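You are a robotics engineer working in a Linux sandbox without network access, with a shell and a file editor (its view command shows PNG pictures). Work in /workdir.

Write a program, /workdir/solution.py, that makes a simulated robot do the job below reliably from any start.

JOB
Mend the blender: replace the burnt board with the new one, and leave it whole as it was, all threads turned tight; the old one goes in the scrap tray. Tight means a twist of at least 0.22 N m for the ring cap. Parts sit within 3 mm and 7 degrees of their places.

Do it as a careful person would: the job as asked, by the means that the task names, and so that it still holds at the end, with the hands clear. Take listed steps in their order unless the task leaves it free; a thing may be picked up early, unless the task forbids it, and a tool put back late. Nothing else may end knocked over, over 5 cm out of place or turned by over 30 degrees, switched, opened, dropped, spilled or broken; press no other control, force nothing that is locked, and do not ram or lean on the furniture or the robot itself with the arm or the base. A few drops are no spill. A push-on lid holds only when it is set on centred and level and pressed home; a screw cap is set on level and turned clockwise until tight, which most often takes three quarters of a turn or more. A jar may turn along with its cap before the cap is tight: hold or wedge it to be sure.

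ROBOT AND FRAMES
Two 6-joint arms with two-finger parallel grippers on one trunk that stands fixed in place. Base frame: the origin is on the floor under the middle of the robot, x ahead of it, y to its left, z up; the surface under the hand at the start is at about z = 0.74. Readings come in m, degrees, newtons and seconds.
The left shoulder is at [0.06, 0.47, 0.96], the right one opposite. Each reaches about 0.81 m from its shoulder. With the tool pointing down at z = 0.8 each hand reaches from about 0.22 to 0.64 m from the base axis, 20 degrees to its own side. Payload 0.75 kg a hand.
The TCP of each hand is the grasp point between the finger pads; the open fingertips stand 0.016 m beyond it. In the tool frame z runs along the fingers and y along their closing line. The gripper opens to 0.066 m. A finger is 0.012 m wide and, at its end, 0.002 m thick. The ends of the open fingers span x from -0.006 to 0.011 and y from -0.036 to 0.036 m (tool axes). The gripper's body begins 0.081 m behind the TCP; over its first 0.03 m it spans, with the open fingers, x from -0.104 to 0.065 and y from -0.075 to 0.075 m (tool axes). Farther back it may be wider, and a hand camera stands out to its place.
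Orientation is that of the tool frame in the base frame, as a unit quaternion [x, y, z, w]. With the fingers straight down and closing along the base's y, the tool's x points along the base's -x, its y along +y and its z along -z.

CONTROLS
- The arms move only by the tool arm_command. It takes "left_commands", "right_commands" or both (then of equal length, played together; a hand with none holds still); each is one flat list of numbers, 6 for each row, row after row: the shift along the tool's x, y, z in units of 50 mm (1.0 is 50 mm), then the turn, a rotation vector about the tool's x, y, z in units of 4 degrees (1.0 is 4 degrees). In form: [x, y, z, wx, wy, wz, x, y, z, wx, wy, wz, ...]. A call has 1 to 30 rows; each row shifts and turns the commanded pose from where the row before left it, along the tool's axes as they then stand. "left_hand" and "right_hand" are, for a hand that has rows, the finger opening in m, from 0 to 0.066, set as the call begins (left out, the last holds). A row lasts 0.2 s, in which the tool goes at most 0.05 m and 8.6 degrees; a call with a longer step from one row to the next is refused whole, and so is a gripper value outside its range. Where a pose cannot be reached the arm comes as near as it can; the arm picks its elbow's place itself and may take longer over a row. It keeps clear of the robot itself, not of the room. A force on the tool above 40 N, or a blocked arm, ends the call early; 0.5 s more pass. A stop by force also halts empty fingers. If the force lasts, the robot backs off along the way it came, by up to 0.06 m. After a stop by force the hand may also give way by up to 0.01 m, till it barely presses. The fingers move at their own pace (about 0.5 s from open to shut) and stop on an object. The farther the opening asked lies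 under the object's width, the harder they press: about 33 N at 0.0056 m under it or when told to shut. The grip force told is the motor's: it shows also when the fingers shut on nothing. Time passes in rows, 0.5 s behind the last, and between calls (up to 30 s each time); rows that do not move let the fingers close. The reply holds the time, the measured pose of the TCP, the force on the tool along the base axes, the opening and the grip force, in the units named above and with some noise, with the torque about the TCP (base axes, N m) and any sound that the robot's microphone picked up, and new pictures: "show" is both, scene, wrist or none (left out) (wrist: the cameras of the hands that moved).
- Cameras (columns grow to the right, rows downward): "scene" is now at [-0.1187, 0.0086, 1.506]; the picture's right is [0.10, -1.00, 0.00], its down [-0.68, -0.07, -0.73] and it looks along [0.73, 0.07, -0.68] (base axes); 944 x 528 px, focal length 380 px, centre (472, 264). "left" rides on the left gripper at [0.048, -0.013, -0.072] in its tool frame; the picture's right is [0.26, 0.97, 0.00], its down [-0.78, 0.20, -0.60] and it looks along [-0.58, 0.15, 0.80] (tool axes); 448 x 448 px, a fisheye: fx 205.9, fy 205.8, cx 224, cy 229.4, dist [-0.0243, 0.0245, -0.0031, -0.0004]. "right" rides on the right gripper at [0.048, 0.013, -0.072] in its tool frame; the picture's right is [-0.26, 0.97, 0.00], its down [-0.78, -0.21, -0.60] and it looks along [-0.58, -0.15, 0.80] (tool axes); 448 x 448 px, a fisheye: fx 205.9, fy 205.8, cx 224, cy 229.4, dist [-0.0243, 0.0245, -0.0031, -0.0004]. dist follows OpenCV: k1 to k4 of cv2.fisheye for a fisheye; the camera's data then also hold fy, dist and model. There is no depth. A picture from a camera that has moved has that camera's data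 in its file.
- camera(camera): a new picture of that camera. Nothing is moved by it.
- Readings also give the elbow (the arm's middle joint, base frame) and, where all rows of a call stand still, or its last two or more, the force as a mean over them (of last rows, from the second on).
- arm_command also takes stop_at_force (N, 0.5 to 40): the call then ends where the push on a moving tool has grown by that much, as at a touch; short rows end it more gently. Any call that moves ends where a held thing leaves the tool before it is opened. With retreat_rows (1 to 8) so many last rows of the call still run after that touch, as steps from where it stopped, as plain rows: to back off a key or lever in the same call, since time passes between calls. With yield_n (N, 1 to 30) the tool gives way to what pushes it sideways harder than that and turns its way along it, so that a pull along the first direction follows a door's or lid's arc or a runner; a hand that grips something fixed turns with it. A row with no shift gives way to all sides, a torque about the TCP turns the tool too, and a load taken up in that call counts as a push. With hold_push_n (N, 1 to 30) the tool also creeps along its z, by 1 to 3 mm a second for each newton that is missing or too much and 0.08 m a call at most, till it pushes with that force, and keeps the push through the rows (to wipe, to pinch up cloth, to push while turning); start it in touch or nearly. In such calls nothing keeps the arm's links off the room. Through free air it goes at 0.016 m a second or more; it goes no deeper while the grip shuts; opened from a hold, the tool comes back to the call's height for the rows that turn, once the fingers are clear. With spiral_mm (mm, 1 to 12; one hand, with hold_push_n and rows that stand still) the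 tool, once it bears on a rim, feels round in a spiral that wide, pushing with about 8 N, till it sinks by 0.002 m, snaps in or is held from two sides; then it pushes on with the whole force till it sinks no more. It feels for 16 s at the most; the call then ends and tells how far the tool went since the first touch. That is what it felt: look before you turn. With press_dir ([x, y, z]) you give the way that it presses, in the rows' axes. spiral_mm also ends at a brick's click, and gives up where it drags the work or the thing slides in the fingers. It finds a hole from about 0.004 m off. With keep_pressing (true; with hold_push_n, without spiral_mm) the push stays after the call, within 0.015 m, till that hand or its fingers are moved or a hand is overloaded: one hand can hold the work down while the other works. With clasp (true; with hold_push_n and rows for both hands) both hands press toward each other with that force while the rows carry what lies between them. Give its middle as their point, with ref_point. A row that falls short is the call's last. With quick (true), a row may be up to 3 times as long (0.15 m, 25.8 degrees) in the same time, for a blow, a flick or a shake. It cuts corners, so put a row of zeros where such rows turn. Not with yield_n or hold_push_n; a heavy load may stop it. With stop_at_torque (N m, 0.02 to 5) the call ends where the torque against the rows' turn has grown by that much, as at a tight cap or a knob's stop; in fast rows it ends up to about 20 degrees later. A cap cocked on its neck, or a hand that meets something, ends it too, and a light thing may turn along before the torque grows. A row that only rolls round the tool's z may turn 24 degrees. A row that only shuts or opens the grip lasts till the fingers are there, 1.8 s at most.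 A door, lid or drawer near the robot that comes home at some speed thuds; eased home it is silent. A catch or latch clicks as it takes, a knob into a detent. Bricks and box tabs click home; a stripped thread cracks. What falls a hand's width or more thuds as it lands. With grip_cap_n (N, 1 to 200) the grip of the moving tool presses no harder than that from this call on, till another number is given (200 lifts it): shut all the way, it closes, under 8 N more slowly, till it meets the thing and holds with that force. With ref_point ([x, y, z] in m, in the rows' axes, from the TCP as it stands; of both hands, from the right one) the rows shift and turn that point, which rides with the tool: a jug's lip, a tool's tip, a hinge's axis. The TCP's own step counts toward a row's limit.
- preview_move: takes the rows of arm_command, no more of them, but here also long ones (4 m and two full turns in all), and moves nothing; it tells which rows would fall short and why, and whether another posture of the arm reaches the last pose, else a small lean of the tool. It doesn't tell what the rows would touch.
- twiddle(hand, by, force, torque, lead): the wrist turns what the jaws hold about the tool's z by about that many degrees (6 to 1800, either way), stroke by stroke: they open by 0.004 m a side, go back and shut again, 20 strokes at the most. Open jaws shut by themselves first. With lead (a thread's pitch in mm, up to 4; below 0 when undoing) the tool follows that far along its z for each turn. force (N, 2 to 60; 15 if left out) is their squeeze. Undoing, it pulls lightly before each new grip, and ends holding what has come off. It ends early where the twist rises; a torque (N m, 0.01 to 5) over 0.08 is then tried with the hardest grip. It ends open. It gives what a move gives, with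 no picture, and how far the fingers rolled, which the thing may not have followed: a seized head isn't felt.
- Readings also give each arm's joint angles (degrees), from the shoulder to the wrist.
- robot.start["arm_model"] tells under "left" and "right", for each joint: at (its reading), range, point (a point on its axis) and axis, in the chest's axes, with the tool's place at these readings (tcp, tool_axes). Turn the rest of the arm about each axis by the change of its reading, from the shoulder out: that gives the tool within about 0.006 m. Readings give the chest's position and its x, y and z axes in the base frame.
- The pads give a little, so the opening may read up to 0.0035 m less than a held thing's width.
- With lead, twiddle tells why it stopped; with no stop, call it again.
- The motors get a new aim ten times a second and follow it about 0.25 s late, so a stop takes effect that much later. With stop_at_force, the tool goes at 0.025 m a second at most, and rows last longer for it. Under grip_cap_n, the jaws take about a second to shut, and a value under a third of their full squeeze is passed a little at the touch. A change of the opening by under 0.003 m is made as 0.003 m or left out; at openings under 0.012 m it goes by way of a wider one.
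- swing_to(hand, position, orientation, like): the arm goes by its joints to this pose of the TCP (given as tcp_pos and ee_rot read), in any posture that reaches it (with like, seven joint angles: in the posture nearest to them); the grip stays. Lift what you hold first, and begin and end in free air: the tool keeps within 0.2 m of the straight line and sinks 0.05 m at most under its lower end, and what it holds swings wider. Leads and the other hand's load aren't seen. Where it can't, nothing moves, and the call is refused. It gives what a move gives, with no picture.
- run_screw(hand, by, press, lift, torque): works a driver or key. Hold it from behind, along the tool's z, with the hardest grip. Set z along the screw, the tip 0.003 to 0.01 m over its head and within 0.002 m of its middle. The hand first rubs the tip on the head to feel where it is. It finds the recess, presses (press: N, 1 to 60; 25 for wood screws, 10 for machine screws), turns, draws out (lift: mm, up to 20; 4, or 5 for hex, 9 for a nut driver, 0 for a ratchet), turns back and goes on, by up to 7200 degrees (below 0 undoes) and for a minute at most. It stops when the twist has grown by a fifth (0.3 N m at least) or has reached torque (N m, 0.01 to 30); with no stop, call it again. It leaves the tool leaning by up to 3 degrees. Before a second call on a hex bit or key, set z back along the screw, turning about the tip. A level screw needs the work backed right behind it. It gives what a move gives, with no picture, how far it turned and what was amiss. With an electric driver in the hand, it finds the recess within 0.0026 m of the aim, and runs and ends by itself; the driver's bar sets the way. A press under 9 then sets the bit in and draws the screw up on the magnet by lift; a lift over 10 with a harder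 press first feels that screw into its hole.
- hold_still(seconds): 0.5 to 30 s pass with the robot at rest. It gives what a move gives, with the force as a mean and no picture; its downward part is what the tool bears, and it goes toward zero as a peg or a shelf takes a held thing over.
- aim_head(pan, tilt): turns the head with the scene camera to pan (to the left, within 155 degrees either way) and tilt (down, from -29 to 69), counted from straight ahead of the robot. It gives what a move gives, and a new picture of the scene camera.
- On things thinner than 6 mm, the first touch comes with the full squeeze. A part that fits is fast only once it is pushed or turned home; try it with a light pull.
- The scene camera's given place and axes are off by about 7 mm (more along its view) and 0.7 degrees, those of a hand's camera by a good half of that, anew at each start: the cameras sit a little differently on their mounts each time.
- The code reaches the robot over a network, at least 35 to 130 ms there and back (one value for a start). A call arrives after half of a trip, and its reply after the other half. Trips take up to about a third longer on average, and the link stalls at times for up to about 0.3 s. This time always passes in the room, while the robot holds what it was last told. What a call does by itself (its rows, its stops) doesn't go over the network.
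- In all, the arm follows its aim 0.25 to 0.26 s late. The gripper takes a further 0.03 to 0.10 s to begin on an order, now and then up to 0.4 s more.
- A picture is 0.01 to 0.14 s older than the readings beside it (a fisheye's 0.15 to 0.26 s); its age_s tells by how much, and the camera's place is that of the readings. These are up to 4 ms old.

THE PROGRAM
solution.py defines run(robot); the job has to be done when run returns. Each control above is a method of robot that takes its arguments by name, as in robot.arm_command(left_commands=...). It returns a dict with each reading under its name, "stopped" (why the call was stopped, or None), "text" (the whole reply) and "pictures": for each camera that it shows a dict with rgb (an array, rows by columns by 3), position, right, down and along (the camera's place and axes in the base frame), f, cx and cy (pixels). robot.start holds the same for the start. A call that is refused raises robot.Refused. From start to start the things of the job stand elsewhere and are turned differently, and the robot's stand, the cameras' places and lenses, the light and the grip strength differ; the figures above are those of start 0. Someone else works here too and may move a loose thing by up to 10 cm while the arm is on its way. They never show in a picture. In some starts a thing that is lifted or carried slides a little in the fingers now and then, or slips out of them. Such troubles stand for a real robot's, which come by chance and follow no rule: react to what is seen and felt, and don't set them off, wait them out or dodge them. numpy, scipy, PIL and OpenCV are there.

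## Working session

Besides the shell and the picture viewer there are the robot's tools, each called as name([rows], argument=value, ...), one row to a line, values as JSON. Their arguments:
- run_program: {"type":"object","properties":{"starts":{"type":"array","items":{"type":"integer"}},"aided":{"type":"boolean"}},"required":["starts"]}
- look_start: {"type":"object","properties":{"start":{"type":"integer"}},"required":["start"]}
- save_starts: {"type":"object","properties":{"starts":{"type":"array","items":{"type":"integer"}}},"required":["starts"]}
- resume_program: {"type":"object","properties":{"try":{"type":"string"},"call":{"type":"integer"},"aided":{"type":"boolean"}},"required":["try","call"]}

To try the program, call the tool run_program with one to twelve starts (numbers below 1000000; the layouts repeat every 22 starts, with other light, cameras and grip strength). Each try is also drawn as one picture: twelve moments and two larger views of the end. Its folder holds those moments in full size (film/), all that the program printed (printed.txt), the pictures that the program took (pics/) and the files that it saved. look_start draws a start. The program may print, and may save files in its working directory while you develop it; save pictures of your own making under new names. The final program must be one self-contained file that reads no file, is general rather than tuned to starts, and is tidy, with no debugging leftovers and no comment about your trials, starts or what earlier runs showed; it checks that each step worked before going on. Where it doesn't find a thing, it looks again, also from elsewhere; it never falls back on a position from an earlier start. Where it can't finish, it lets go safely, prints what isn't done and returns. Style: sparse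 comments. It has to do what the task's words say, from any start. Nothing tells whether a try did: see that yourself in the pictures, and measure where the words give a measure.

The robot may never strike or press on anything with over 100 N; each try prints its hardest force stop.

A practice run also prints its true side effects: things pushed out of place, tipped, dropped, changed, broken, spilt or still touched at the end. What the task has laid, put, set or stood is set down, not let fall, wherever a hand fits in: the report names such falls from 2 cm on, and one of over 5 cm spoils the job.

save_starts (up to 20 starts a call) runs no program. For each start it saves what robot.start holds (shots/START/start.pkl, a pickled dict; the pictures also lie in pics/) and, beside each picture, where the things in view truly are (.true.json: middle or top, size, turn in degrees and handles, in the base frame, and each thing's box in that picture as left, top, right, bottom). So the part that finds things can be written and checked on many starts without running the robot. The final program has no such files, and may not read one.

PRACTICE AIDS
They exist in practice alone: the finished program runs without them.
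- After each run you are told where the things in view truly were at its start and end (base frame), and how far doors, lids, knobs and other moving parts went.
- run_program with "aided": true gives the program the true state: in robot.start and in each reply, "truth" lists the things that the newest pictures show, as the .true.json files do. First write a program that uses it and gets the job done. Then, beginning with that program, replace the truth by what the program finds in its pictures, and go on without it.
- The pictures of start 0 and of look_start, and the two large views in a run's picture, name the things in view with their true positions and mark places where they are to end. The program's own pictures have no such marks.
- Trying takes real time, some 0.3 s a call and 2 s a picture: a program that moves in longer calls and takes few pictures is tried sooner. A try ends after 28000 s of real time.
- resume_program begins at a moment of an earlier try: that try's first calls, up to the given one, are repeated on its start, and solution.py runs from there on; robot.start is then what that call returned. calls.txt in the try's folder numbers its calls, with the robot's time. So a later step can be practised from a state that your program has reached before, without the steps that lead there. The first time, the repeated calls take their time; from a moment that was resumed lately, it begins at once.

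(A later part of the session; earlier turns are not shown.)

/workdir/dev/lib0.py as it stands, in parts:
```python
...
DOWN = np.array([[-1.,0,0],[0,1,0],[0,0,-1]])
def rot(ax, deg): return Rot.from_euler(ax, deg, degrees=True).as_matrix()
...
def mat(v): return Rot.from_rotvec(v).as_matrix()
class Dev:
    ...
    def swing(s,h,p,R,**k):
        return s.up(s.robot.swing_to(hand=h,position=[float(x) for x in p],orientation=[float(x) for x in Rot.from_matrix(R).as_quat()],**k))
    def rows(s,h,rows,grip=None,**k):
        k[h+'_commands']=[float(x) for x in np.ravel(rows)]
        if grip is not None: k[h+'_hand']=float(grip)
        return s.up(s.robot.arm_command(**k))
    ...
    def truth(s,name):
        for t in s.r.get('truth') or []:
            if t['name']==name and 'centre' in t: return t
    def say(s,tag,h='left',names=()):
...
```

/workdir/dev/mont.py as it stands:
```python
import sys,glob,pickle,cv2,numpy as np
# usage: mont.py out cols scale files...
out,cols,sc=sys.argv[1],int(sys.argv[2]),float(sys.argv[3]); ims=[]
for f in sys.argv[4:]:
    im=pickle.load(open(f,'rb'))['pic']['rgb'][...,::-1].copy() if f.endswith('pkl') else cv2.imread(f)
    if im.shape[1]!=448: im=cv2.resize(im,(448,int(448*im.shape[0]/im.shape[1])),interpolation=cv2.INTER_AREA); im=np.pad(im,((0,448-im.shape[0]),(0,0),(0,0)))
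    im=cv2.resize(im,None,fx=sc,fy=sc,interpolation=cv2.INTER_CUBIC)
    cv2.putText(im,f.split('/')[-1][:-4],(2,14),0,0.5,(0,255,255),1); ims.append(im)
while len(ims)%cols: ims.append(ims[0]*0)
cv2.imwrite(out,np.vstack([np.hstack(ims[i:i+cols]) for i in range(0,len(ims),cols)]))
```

run_program(starts=[17], aided=true)

```text
start 17: the program ran to its end; ended at 65 s after 53 calls; force stops 0; side effects: none; picture: runs/005_start17/film.png
truly, at the start (base frame, m): new board middle [0.364, -0.015, 0.744], turned 169.0 degrees; handle shell middle [0.37, 0.12, 0.903], turned -90.0 degrees; ring cap middle [0.37, 0.12, 0.947], turned -90.0 degrees; top knob middle [0.37, 0.12, 0.96], turned -90.0 degrees; scrap tray top [0.41, -0.18, 0.744], turned -90.0 degrees; blender body middle [0.37, 0.12, 0.854], turned -90.0 degrees; scrap tray middle [0.41, -0.18, 0.757], turned -90.0 degrees; board block middle [0.43, 0.32, 0.748], turned -90.0 degrees
truly, at the end (base frame, m): new board middle [0.364, -0.015, 0.744], turned 169.0 degrees; handle shell middle [0.37, 0.12, 0.903], turned -90.0 degrees; ring cap middle [0.37, 0.12, 0.947], turned -90.0 degrees; top knob middle [0.37, 0.12, 0.96], turned -90.0 degrees; scrap tray top [0.41, -0.18, 0.744], turned -90.0 degrees; scrap tray middle [0.41, -0.18, 0.757], turned -90.0 degrees; blender body middle [0.37, 0.12, 0.854], turned -90.0 degrees; board block middle [0.43, 0.32, 0.748], turned -90.0 degrees; leaflet middle [0.704, -0.043, 0.873], turned -93.0 degrees
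z t 6.0 p [0.3717 0.1187 1.0794] rv [-0.1 -0.1  0. ] F [-3.8, 3.0, -1.7] T [-0.15, -0.19, 0.08] g 0.066 0.0 stop None
z t 8.5 p [0.3708 0.1204 1.0286] rv [0.2 0.2 0. ] F [9.2, -9.7, 3.2] T [0.07, 0.14, -0.02] g 0.066 0.1 stop None
z t 10.7 p [0.3693 0.1205 1.0018] rv [-0.2 -0.1  0.1] F [1.2, -0.8, -2.8] T [-0.11, -0.14, 0.0] g 0.066 0.0 stop None
a t 14.5 p [0.3693 0.1203 1.0025] rv [-0.4  0.  60. ] F [-3.3, 5.1, -3.7] T [0.02, -0.09, 0.02] g 0.066 0.0 stop None
a t 20.5 p [0.3705 0.1196 1.0054] rv [ -0.1  -0.8 -59.9] F [0.5, -1.4, 3.7] T [0.09, 0.11, 0.04] g 0.066 0.0 stop None
a t 24.5 p [0.369  0.1195 0.9993] rv [  -0.3    0.1 -120.3] F [2.8, -3.3, 3.4] T [0.12, 0.15, -0.01] g 0.066 0.1 stop None
blk t 40.9 p [0.4299 0.3201 0.7986] rv [ 0.  -0.1  0.5] F [-7.5, 3.3, 2.9] T [0.06, 0.29, 0.03] g 0.066 0.0 stop None
blk t 43.1 p [0.3998 0.3195 0.7811] rv [0.3 0.3 0.1] F [8.5, -2.9, -5.9] T [0.04, 0.1, 0.03] g 0.066 0.1 stop None
g t 44.5 p [0.3983 0.3194 0.7812] rv [0.1 0.2 0.2] F [8.1, -5.2, -4.3] T [0.15, 0.28, -0.03] g 0.04 0.1 stop None
g t 46.0 p [0.3984 0.3199 0.7813] rv [0.2 0.2 0. ] F [7.6, -2.3, -4.4] T [-0.01, 0.08, 0.06] g 0.02 0.1 stop None
g t 47.5 p [0.3975 0.3198 0.7818] rv [0.3 0.3 0. ] F [2.7, -1.1, -4.4] T [-0.01, -0.11, -0.04] g 0.0 21.6 stop None
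nb t 62.9 p [ 0.3638 -0.0347  0.7947] rv [-0.1  0.1 -0.1] F [4.3, 7.0, 1.4] T [-0.27, 0.1, 0.03] g 0.066 0.1 stop None
nb t 65.1 p [ 0.3422 -0.0374  0.77  ] rv [-0.5  0.6  0.1] F [1.7, 2.7, -3.6] T [-0.03, -0.03, 0.03] g 0.066 0.1 stop None
```

```bash
cd /workdir/runs/005_start17; ls *.pkl; python3 ../../dev/mont.py /tmp/a.png 3 1.4 p000* p002* p003* p005* p006* p007* p009* p012* p014*
```

```text
p000_left_z1.08.pkl
p001_left_z1.03.pkl
p002_left_z1.0.pkl
p003_left_a60.pkl
p004_left_a-60.pkl
p005_left_a-120.pkl
p006_left_back.pkl
p007_left_side.pkl
p008_left_block.pkl
p009_left_block.pkl
p010_left_g0.04.pkl
p011_left_g0.02.pkl
p012_left_g0.0.pkl
p013_right_nb.pkl
p014_right_nb.pkl
p015_scene_.pkl
```

View /tmp/a.png

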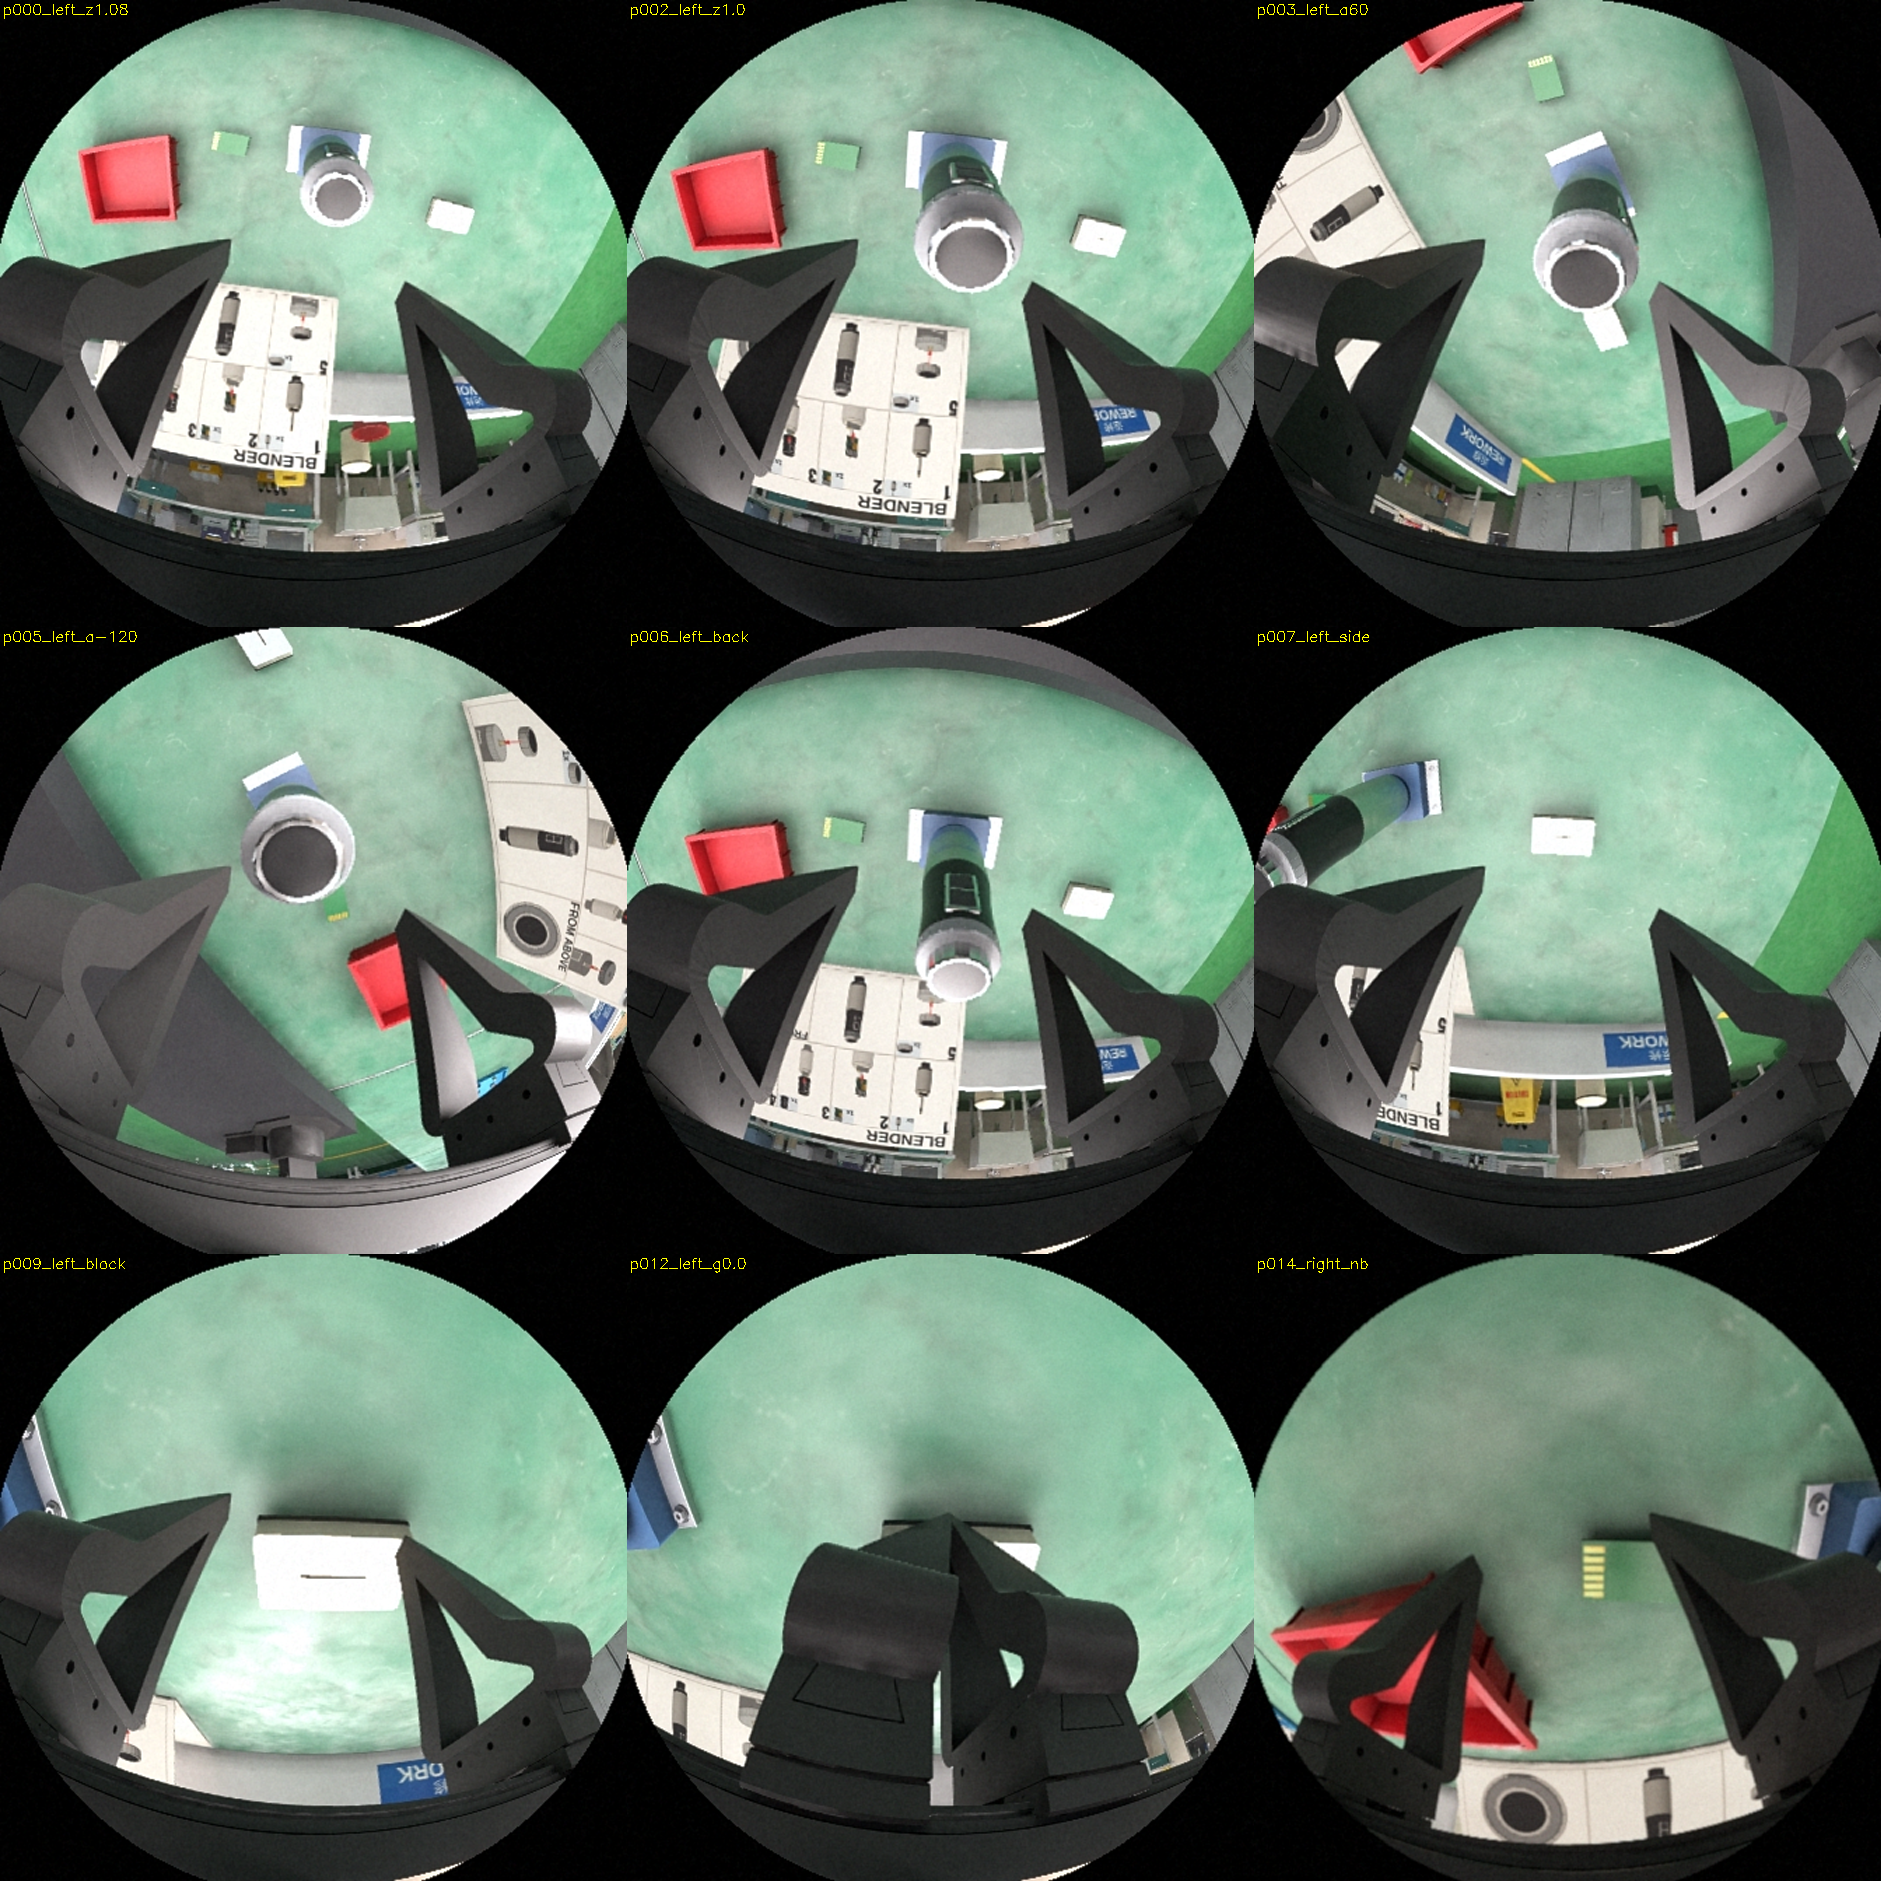

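```bash
cd /workdir; cat >> dev/lib0.py <<'EOF'

def cam_of(pic): return np.array(pic['position'],float), np.array([pic['right'],pic['down'],pic['along']],float).T
def proj_c(pic,P):
    P=np.asarray(P,float)
    if pic.get('model')!='fisheye': return np.stack([pic['cx']+pic['f']*P[...,0]/P[...,2],pic['cy']+pic['f']*P[...,1]/P[...,2]],-1)
    r=np.hypot(P[...,0],P[...,1])+1e-12; th=np.arctan2(r,P[...,2]); k=pic['dist']; t2=th*th
    d=th*(1+t2*(k[0]+t2*(k[1]+t2*(k[2]+t2*k[3]))))/r
    return np.stack([pic['cx']+pic['f']*d*P[...,0],pic['cy']+pic['fy']*d*P[...,1]],-1)
def proj(pic,P,cam=None):
    c,R=cam or cam_of(pic); return proj_c(pic,(np.asarray(P)-c)@R)
def ray_c(pic,uv):
    uv=np.asarray(uv,float); x=(uv[...,0]-pic['cx'])/pic['f']; y=(uv[...,1]-pic['cy'])/pic.get('fy',pic['f'])
    if pic.get('model')!='fisheye':
        v=np.stack([x,y,np.ones_like(x)],-1); return v/np.linalg.norm(v,axis=-1,keepdims=True)
    d=np.hypot(x,y)+1e-12; k=pic['dist']; th=d.copy()
    for i in range(8):
        t2=th*th; th=d/(1+t2*(k[0]+t2*(k[1]+t2*(k[2]+t2*k[3]))))
    return np.stack([np.sin(th)*x/d,np.sin(th)*y/d,np.cos(th)],-1)
def circle(c,r,n=60):
    a=np.linspace(0,2*np.pi,n); return np.array(c)+r*np.c_[np.cos(a),np.sin(a),0*a]
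def rect(c,sx,sy,n=10):
    P=np.array([[1,1],[1,-1],[-1,-1],[-1,1],[1,1]])*[sx/2,sy/2]; t=np.linspace(0,1,n)[:,None]
    Q=np.vstack([P[i]*(1-t)+P[i+1]*t for i in range(4)]); return np.array(c)+np.c_[Q,0*Q[:,0]]
def draw(im,uv,sc,col=(0,0,255),off=(0,0)):
    import cv2
    cv2.polylines(im,[np.round(((uv-off+.5)*sc-.5)*16).astype(np.int32)],False,col,1,cv2.LINE_AA,4)
def load(f): return pickle.load(open(f,'rb'))
EOF
cd runs/005_start17; python3 - <<'EOF'
import sys; sys.path.insert(0,'/workdir/dev')
from lib0 import *
import cv2,glob
ims=[]
for g in ['p000*','p002*','p005*','p009*']:
    d=load(glob.glob(g)[0]);pic=d['pic'];sc=2
    im=cv2.resize(pic['rgb'][...,::-1],None,fx=sc,fy=sc,interpolation=cv2.INTER_CUBIC)
    for P in [circle([.37,.12,.967],.019),circle([.37,.12,.953],.025),rect([.43,.32,.757],.044,.07),rect([.41,-.18,.775],.12,.16)]:
        draw(im,proj(pic,P),sc)
    p=np.array(d['read']['left_tcp_pos']);R=Rot.from_quat(d['read']['left_ee_rot']).as_matrix()
    for s in(1,-1):
        draw(im,proj(pic,p+np.array([[-.006,.033*s,.016],[.006,.033*s,.016],[.011,.033*s,0]])@R.T),sc,(255,0,255))
    c,C=cam_of(pic);print(R.T@(c-p),(R.T@C).T.ravel())
    ims.append(im[:650])
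cv2.imwrite('/tmp/a.png',np.vstack([np.hstack(ims[:2]),np.hstack(ims[2:])]))
import pickle
for s in range(6):
    d=pickle.load(open(f'/workdir/shots/{s}/start.pkl','rb'))
    for h in ('left','right'):
        pic=d['pictures'][h];p=np.array(d[h+'_tcp_pos']);R=Rot.from_quat(d[h+'_ee_rot']).as_matrix();c,C=cam_of(pic);print(s,h,R.T@(c-p),(R.T@C).T.ravel(),pic['f'],pic['cx'],pic['cy'],pic['dist'])
EOF
```

```text
[ 0.0474 -0.0124 -0.0733] [ 0.2586  0.966  -0.0014 -0.7753  0.2067 -0.5969 -0.5763  0.1555  0.8023]
[ 0.0475 -0.0122 -0.0732] [ 0.2575  0.9663 -0.0007 -0.7756  0.2063 -0.5966 -0.5763  0.1542  0.8025]
[ 0.0491 -0.0124 -0.0732] [ 0.2568  0.9664  0.0001 -0.7769  0.2064 -0.5948 -0.5748  0.1527  0.8039]
[ 0.0477 -0.0123 -0.0732] [ 0.2581  0.9661  0.     -0.7747  0.207  -0.5974 -0.5771  0.1542  0.8019]
0 left [ 0.0476 -0.0126 -0.0732] [ 0.2557  0.9668  0.0005 -0.7754  0.2054 -0.5971 -0.5773  0.1523  0.8021] 205.9 224.0 229.4 [-0.0243  0.0245 -0.0031 -0.0004]
0 right [ 0.0482  0.0134 -0.0726] [-0.2565  0.9665  0.001  -0.7748 -0.205  -0.598  -0.5777 -0.1541  0.8015] 205.9 224.0 229.4 [-0.0243  0.0245 -0.0031 -0.0004]
1 left [ 0.0475 -0.0117 -0.0733] [ 0.2555  0.9667  0.0018 -0.776   0.2062 -0.5959 -0.5766  0.151   0.8031] 205.9 224.0 229.4 [-0.0243  0.0245 -0.0031 -0.0004]
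1 right [ 0.048   0.0136 -0.0728] [-0.2569  0.9665  0.0007 -0.776  -0.2059 -0.596  -0.576  -0.1537  0.8029] 205.9 224.0 229.4 [-0.0243  0.0245 -0.0031 -0.0004]
2 left [ 0.048  -0.012  -0.0732] [ 0.2578  0.9662 -0.0003 -0.775   0.2065 -0.5972 -0.577   0.1542  0.8021] 205.9 224.0 229.4 [-0.0243  0.0245 -0.0031 -0.0004]
2 right [ 0.0485  0.0133 -0.0725] [-0.2566  0.9666 -0.0009 -0.7746 -0.2061 -0.598  -0.5781 -0.1527  0.8015] 205.9 224.0 229.4 [-0.0243  0.0245 -0.0031 -0.0004]
3 left [ 0.049  -0.0136 -0.0732] [ 0.2546  0.967  -0.0001 -0.7749  0.204  -0.5982 -0.5785  0.1524  0.8013] 205.9 224.0 229.4 [-0.0243  0.0245 -0.0031 -0.0004]
3 right [ 0.0483  0.0123 -0.0727] [-0.2564  0.9666 -0.0003 -0.7746 -0.2056 -0.5981 -0.5781 -0.1531  0.8015] 205.9 224.0 229.4 [-0.0243  0.0245 -0.0031 -0.0004]
4 left [ 0.0475 -0.0118 -0.0736] [ 0.254   0.9672  0.0004 -0.7755  0.204  -0.5974 -0.5778  0.1515  0.802 ] 205.9 224.0 229.4 [-0.0243  0.0245 -0.0031 -0.0004]
4 right [ 0.0487  0.0135 -0.073 ] [-0.2569  0.9664 -0.0005 -0.7751 -0.2064 -0.5972 -0.5772 -0.153   0.8022] 205.9 224.0 229.4 [-0.0243  0.0245 -0.0031 -0.0004]
5 left [ 0.0486 -0.0138 -0.0731] [ 0.2553  0.9668 -0.001  -0.7756  0.2043 -0.5972 -0.5772  0.1534  0.8021] 205.9 224.0 229.4 [-0.0243  0.0245 -0.0031 -0.0004]
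5 right [ 0.0477  0.0121 -0.073 ] [-0.2557  0.9667  0.0004 -0.7761 -0.205  -0.5963 -0.5764 -0.1528  0.8027] 205.9 224.0 229.4 [-0.0243  0.0245 -0.0031 -0.0004]
```

View /tmp/a.png

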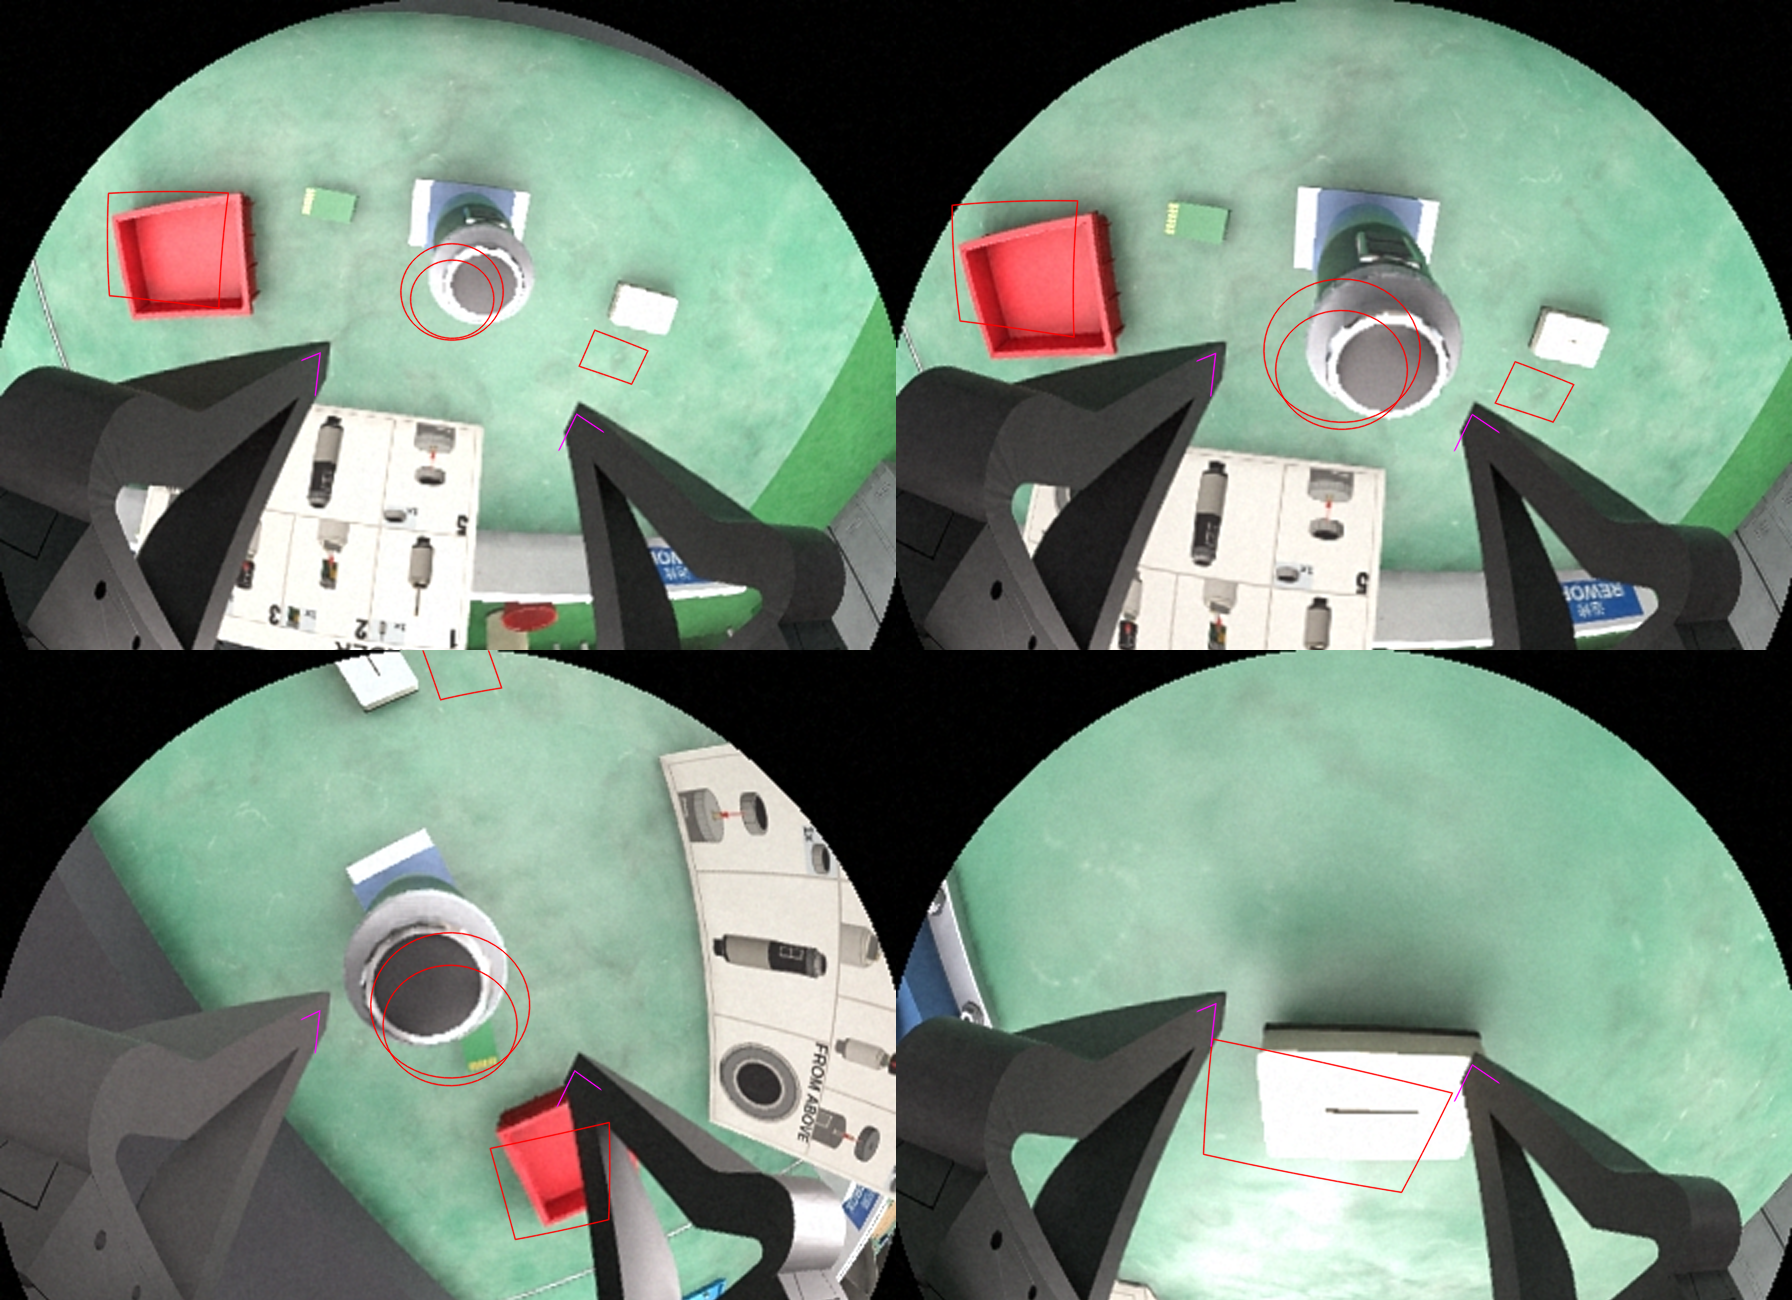

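```bash
cd /workdir
cd runs/005_start17; python3 - <<'EOF'
import sys; sys.path.insert(0,'/workdir/dev')
from lib0 import *
import cv2,glob
from scipy.optimize import least_squares
d=load(glob.glob('p002*')[0]);pic=d['pic'];c,C=cam_of(pic)
uv=np.array([(245,183),(338,170),(32,119),(102,106),(110,176.5),(47,178.5),(151,110.5)])-.25
P=np.array([(.37,.12,.967),(.43,.32,.757),(.35,-.26,.775),(.35,-.1,.775),(.47,-.1,.775),(.47,-.26,.775),(.364,-.015,.745)])
r=least_squares(lambda x:(proj(pic,P,(c+x[:3],mat(x[3:])@C))-uv).ravel(),np.zeros(6));x=r.x
print(x[:3],np.degrees(x[3:]),r.fun)
p=np.array(d['read']['left_tcp_pos']);print('tcp err',c+x[:3]+mat(x[3:])@(p-c)-p, d['read']['left_joint angles'])
ims=[]
for h in('left','right'):
  for s in range(8):
    d=pickle.load(open(f'/workdir/shots/{s}/start.pkl','rb'));im=d['pictures'][h]['rgb'][150:260,130:330,::-1]
    im=cv2.resize(im,None,fx=2,fy=2,interpolation=cv2.INTER_CUBIC)
    pic=d['pictures'][h];p=np.array(d[h+'_tcp_pos']);R=Rot.from_quat(d[h+'_ee_rot']).as_matrix()
    for s in(1,-1):
        draw(im,proj(pic,p+np.array([[-.006,.033*s,.016],[.006,.033*s,.016],[.011,.033*s,0]])@R.T),2,(255,0,255),(130,150))
    ims.append(im)
cv2.imwrite('/tmp/a.png',np.vstack([np.hstack(ims[i:i+4]) for i in range(0,16,4)]))
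EOF
```

```text
[-0.0108 -0.0058  0.002 ] [ 0.1659 -5.3806 -9.3283] [ 1.271  -0.333  -0.2545  1.5158  2.6272  3.0798 -4.6916  2.9747 -2.7139 -2.9818  2.1705 -3.2365  0.8388 -0.7458]
tcp err [-0.0028 -0.014   0.0069] [48.4, 21.7, 0.0, 71.2, 0.1, 86.9, 48.5]
```

View /tmp/a.png

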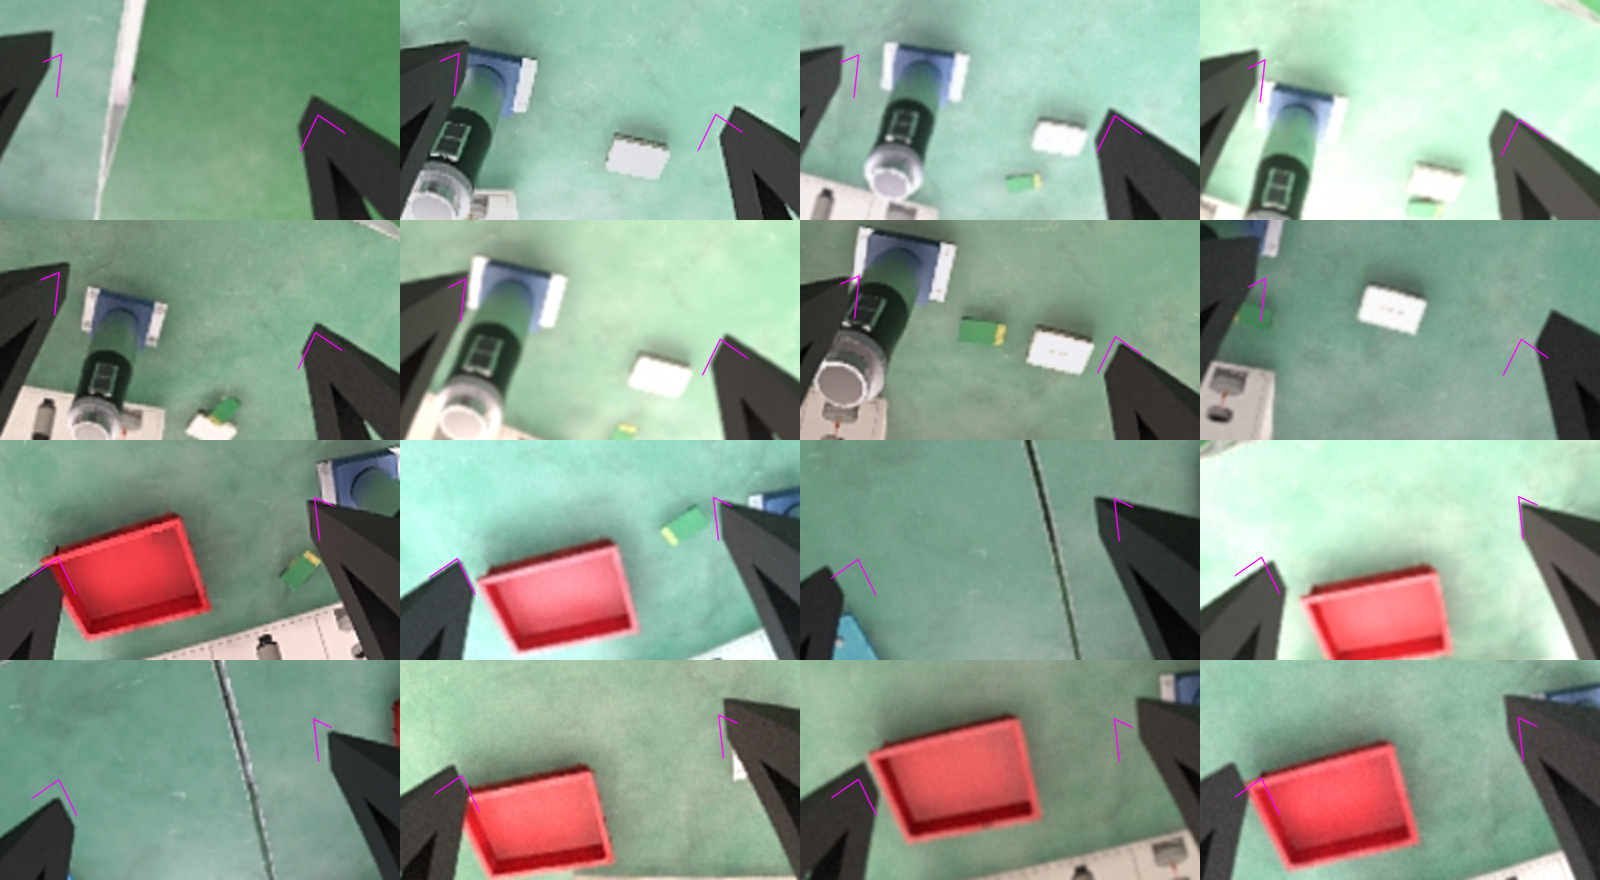

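```bash
cd /workdir; cat >> dev/lib0.py <<'EOF'

def tilt_R(az,tilt,roll=0):
    """tool leaning so that it points outward along azimuth az; camera below/behind"""
    return rot('z',az)@rot('y',-tilt)@DOWN@rot('z',roll)
EOF
cat > solution.py <<'EOF'
import sys; sys.path.insert(0,'/workdir/dev')
from lib0 import *
def run(robot):
    D=Dev(robot)
    B=np.array(D.truth('top knob')['centre']); B[2]=0
    D.swing('right',[0.3,-0.4,1.1],DOWN)
    D.swing('left',[0.3,0.45,1.05],DOWN)
    robot.aim_head(pan=8,tilt=48); D.pic('scene')
    def shot(h,p,R,tag):
        try:
            D.swing(h,p,R); D.rows(h,np.zeros((2,6))); D.say(tag,h); D.pic(h,tag)
        except robot.Refused as e: print('refused',tag,e)
    L=np.array([0.06,0.47,0]); u=(B-L)/np.linalg.norm(B-L); az=np.degrees(np.arctan2(u[1],u[0]))
    shot('left',B-0.15*u+[0,0,1.0],tilt_R(az,0),'a')
    shot('left',B-0.10*u+[0,0,0.95],tilt_R(az,10),'a')
    shot('left',B-0.07*u+[0,0,0.95],tilt_R(az,45),'a')
    shot('left',B-0.07*u+[0,0,0.9],tilt_R(az,45),'a')
    shot('left',B-0.10*u+[0,0,0.85],tilt_R(az,20),'a')
    shot('left',B-0.10*u+[0,0,0.8],tilt_R(az,20),'a')
    shot('left',B+[-0.06,0.12,0.8],tilt_R(-50,10),'a')
    shot('left',B+[0,0.14,0.8],tilt_R(-90,10),'a')
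    shot('left',B+[0.05,0.19,0.79],tilt_R(-90,0),'blk')
    shot('left',B+[0.06,0.2,0.79],tilt_R(0,0),'blk')
    shot('left',B+[0.06,0.2,0.79],tilt_R(-40,20),'blk')
    shot('left',B+[0.0,0.2,0.9],tilt_R(-40,0),'blk')
    shot('left',B+[0.0,0.2,1.05],tilt_R(-40,0),'blk')
    shot('left',B+[0,0,1.05],tilt_R(-40,0),'top')
    shot('left',B+[0,0,1.05],tilt_R(-90,0),'top')
    shot('left',B+[0,0,1.05],tilt_R(-90,20),'top')
    shot('left',B+[0,0,1.05],tilt_R(20,15),'top')
    shot('left',B+[0,0,1.05],tilt_R(90,0),'top')
    D.swing('left',[0.3,0.45,1.05],DOWN)
    L=np.array([0.06,-0.47,0]); u=(B-L)/np.linalg.norm(B-L); az=np.degrees(np.arctan2(u[1],u[0]))
    T=B+[0.04,-0.3,0]
    shot('right',T+[0,0,0.95],tilt_R(0,0),'tray')
    shot('right',T+[-0.03,0,0.85],tilt_R(0,0),'tray')
    shot('right',T+[-0.0,-0.04,0.85],tilt_R(60,0),'tray')
    shot('right',T+[-0.08,-0.08,0.82],tilt_R(45,10),'tray')
    shot('right',B-0.2*u+[0,0,0.9],tilt_R(az,10),'a')
    shot('right',B-0.1*u+[0,0,0.85],tilt_R(az,25),'a')
    shot('right',B-0.07*u+[0,0,0.93],tilt_R(az,55),'a')
    shot('right',B-0.2*u+[0,0,0.95],tilt_R(az,25),'a')
EOF
```

```text
(no output)
```

run_program(starts=[6], aided=true)

```text
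start 6: the program ran to its end; ended at 73 s after 83 calls; force stops 0; side effects: none; picture: runs/006_start6/film.png
truly, at the start (base frame, m): new board middle [0.481, 0.225, 0.744], turned 4.0 degrees; handle shell middle [0.42, 0.12, 0.903], turned -90.0 degrees; ring cap middle [0.42, 0.12, 0.947], turned -90.0 degrees; top knob middle [0.42, 0.12, 0.96], turned -90.0 degrees; scrap tray top [0.46, -0.18, 0.744], turned -90.0 degrees; blender body middle [0.42, 0.12, 0.854], turned -90.0 degrees; scrap tray middle [0.46, -0.18, 0.757], turned -90.0 degrees; board block middle [0.48, 0.32, 0.748], turned -90.0 degrees
truly, at the end (base frame, m): new board middle [0.481, 0.225, 0.744], turned 4.0 degrees; handle shell middle [0.42, 0.12, 0.903], turned -90.0 degrees; ring cap middle [0.42, 0.12, 0.947], turned -90.0 degrees; top knob middle [0.42, 0.12, 0.96], turned -90.0 degrees; scrap tray top [0.46, -0.18, 0.744], turned -90.0 degrees; blender body middle [0.42, 0.12, 0.854], turned -90.0 degrees; scrap tray middle [0.46, -0.18, 0.757], turned -90.0 degrees; board block middle [0.481, 0.32, 0.748], turned -91.0 degrees; leaflet middle [0.72, -0.077, 0.873], turned -86.0 degrees
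 [0.17, 0.13, -0.04] g 0.066 0.0 stop None
a t 20.9 p [0.3561 0.2419 0.7961] rv [ -4.1  -8.5 -50. ] F [-6.0, 3.8, 1.3] T [-0.08, -0.18, -0.02] g 0.066 0.1 stop None
a t 23.5 p [0.4153 0.2615 0.7958] rv [ -7.8  -7.1 -89.6] F [-7.2, 2.7, 1.6] T [-0.04, -0.22, -0.02] g 0.066 0.0 stop None
blk t 25.7 p [0.4652 0.3103 0.785 ] rv [ -0.6   0.6 -90.2] F [-7.9, 2.2, 2.2] T [-0.06, -0.21, 0.05] g 0.066 0.1 stop None
blk t 28.6 p [0.4752 0.3213 0.7852] rv [ 0.3  1.  -0.2] F [-7.9, 2.6, 2.1] T [-0.08, -0.15, 0.07] g 0.066 0.0 stop None
blk t 31.3 p [0.4743 0.3207 0.7751] rv [ -7.  -17.1 -39.6] F [7.1, -2.8, -3.5] T [0.01, 0.26, -0.08] g 0.066 0.1 stop None
blk t 33.9 p [0.4153 0.3222 0.884 ] rv [  0.1   2.6 -40. ] F [3.6, -0.8, -4.3] T [-0.14, -0.08, -0.02] g 0.066 0.1 stop None
blk t 36.3 p [0.4208 0.3197 1.0329] rv [  0.1   2.6 -40.1] F [-0.1, -0.7, -5.2] T [-0.19, -0.19, 0.02] g 0.066 0.1 stop None
top t 39.0 p [0.4205 0.121  1.0431] rv [  0.5   0.8 -40. ] F [-10.5, 10.7, -5.9] T [-0.16, -0.19, -0.03] g 0.066 0.1 stop None
top t 41.5 p [0.4204 0.1206 1.0431] rv [  0.    1.1 -89.8] F [-3.6, 3.7, -1.1] T [0.08, 0.0, 0.01] g 0.066 0.1 stop None
top t 43.8 p [0.4218 0.1181 1.0285] rv [-15.4 -12.6 -88.9] F [10.1, -8.3, 3.5] T [0.18, 0.12, -0.07] g 0.066 0.0 stop None
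top t 47.2 p [0.4194 0.1205 1.0429] rv [  3.2 -14.2  19.6] F [-3.9, 5.3, -2.0] T [-0.02, 0.07, -0.03] g 0.066 0.1 stop None
top t 49.9 p [0.419  0.1199 1.0433] rv [ 1.  -0.1 89.6] F [-9.3, 8.3, -5.2] T [0.04, -0.08, 0.0] g 0.066 0.1 stop None
tray t 55.2 p [ 0.4574 -0.1834  0.9436] rv [-0.8  1.   0. ] F [-8.1, -7.2, -1.0] T [-0.15, 0.19, 0.01] g 0.066 0.0 stop None
tray t 57.5 p [ 0.43   -0.1817  0.8474] rv [-0.3  0.3  0.1] F [1.8, 0.5, 2.3] T [-0.11, 0.16, 0.03] g 0.066 0.1 stop None
tray t 60.2 p [ 0.457  -0.2213  0.845 ] rv [ 0.   0.7 60. ] F [-5.4, -3.0, 0.7] T [-0.03, -0.12, 0.03] g 0.066 0.1 stop None
tray t 62.7 p [ 0.3768 -0.2638  0.8071] rv [ 3.3 -7.5 45.1] F [7.2, 3.6, -3.2] T [-0.13, 0.17, 0.03] g 0.066 0.0 stop None
a t 65.2 p [ 0.3145 -0.0545  0.8932] rv [ 4.6 -8.4 58.2] F [-4.6, -7.9, -0.4] T [0.16, -0.06, 0.01] g 0.066 0.1 stop None
a t 67.4 p [0.3656 0.0295 0.8409] rv [ 12.1 -21.5  57.9] F [-4.9, -9.2, 0.9] T [-0.14, 0.2, -0.01] g 0.066 0.1 stop None
a t 70.0 p [0.3834 0.0572 0.9004] rv [ 26.3 -47.4  54.3] F [6.4, 10.3, -3.6] T [-0.16, 0.14, -0.03] g 0.066 0.0 stop None
a t 72.6 p [ 0.3157 -0.051   0.9305] rv [ 11.8 -21.1  57.9] F [5.0, 8.5, -1.5] T [0.15, -0.14, 0.03] g 0.066 0.1 stop None
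```

```bash
cd /workdir/runs/006_start6; ls *.pkl | tr '\n' ' '; python3 ../../dev/mont.py /tmp/a.png 3 1.4 p002* p003* p004* p006* p008* p011* p022* p024* p025*
```

```text
p000_scene_.pkl p001_left_a.pkl p002_left_a.pkl p003_left_a.pkl p004_left_a.pkl p005_left_a.pkl p006_left_a.pkl p007_left_a.pkl p008_left_a.pkl p009_left_blk.pkl p010_left_blk.pkl p011_left_blk.pkl p012_left_blk.pkl p013_left_blk.pkl p014_left_top.pkl p015_left_top.pkl p016_left_top.pkl p017_left_top.pkl p018_left_top.pkl p019_right_tray.pkl p020_right_tray.pkl p021_right_tray.pkl p022_right_tray.pkl p023_right_a.pkl p024_right_a.pkl p025_right_a.pkl p026_right_a.pkl 
```

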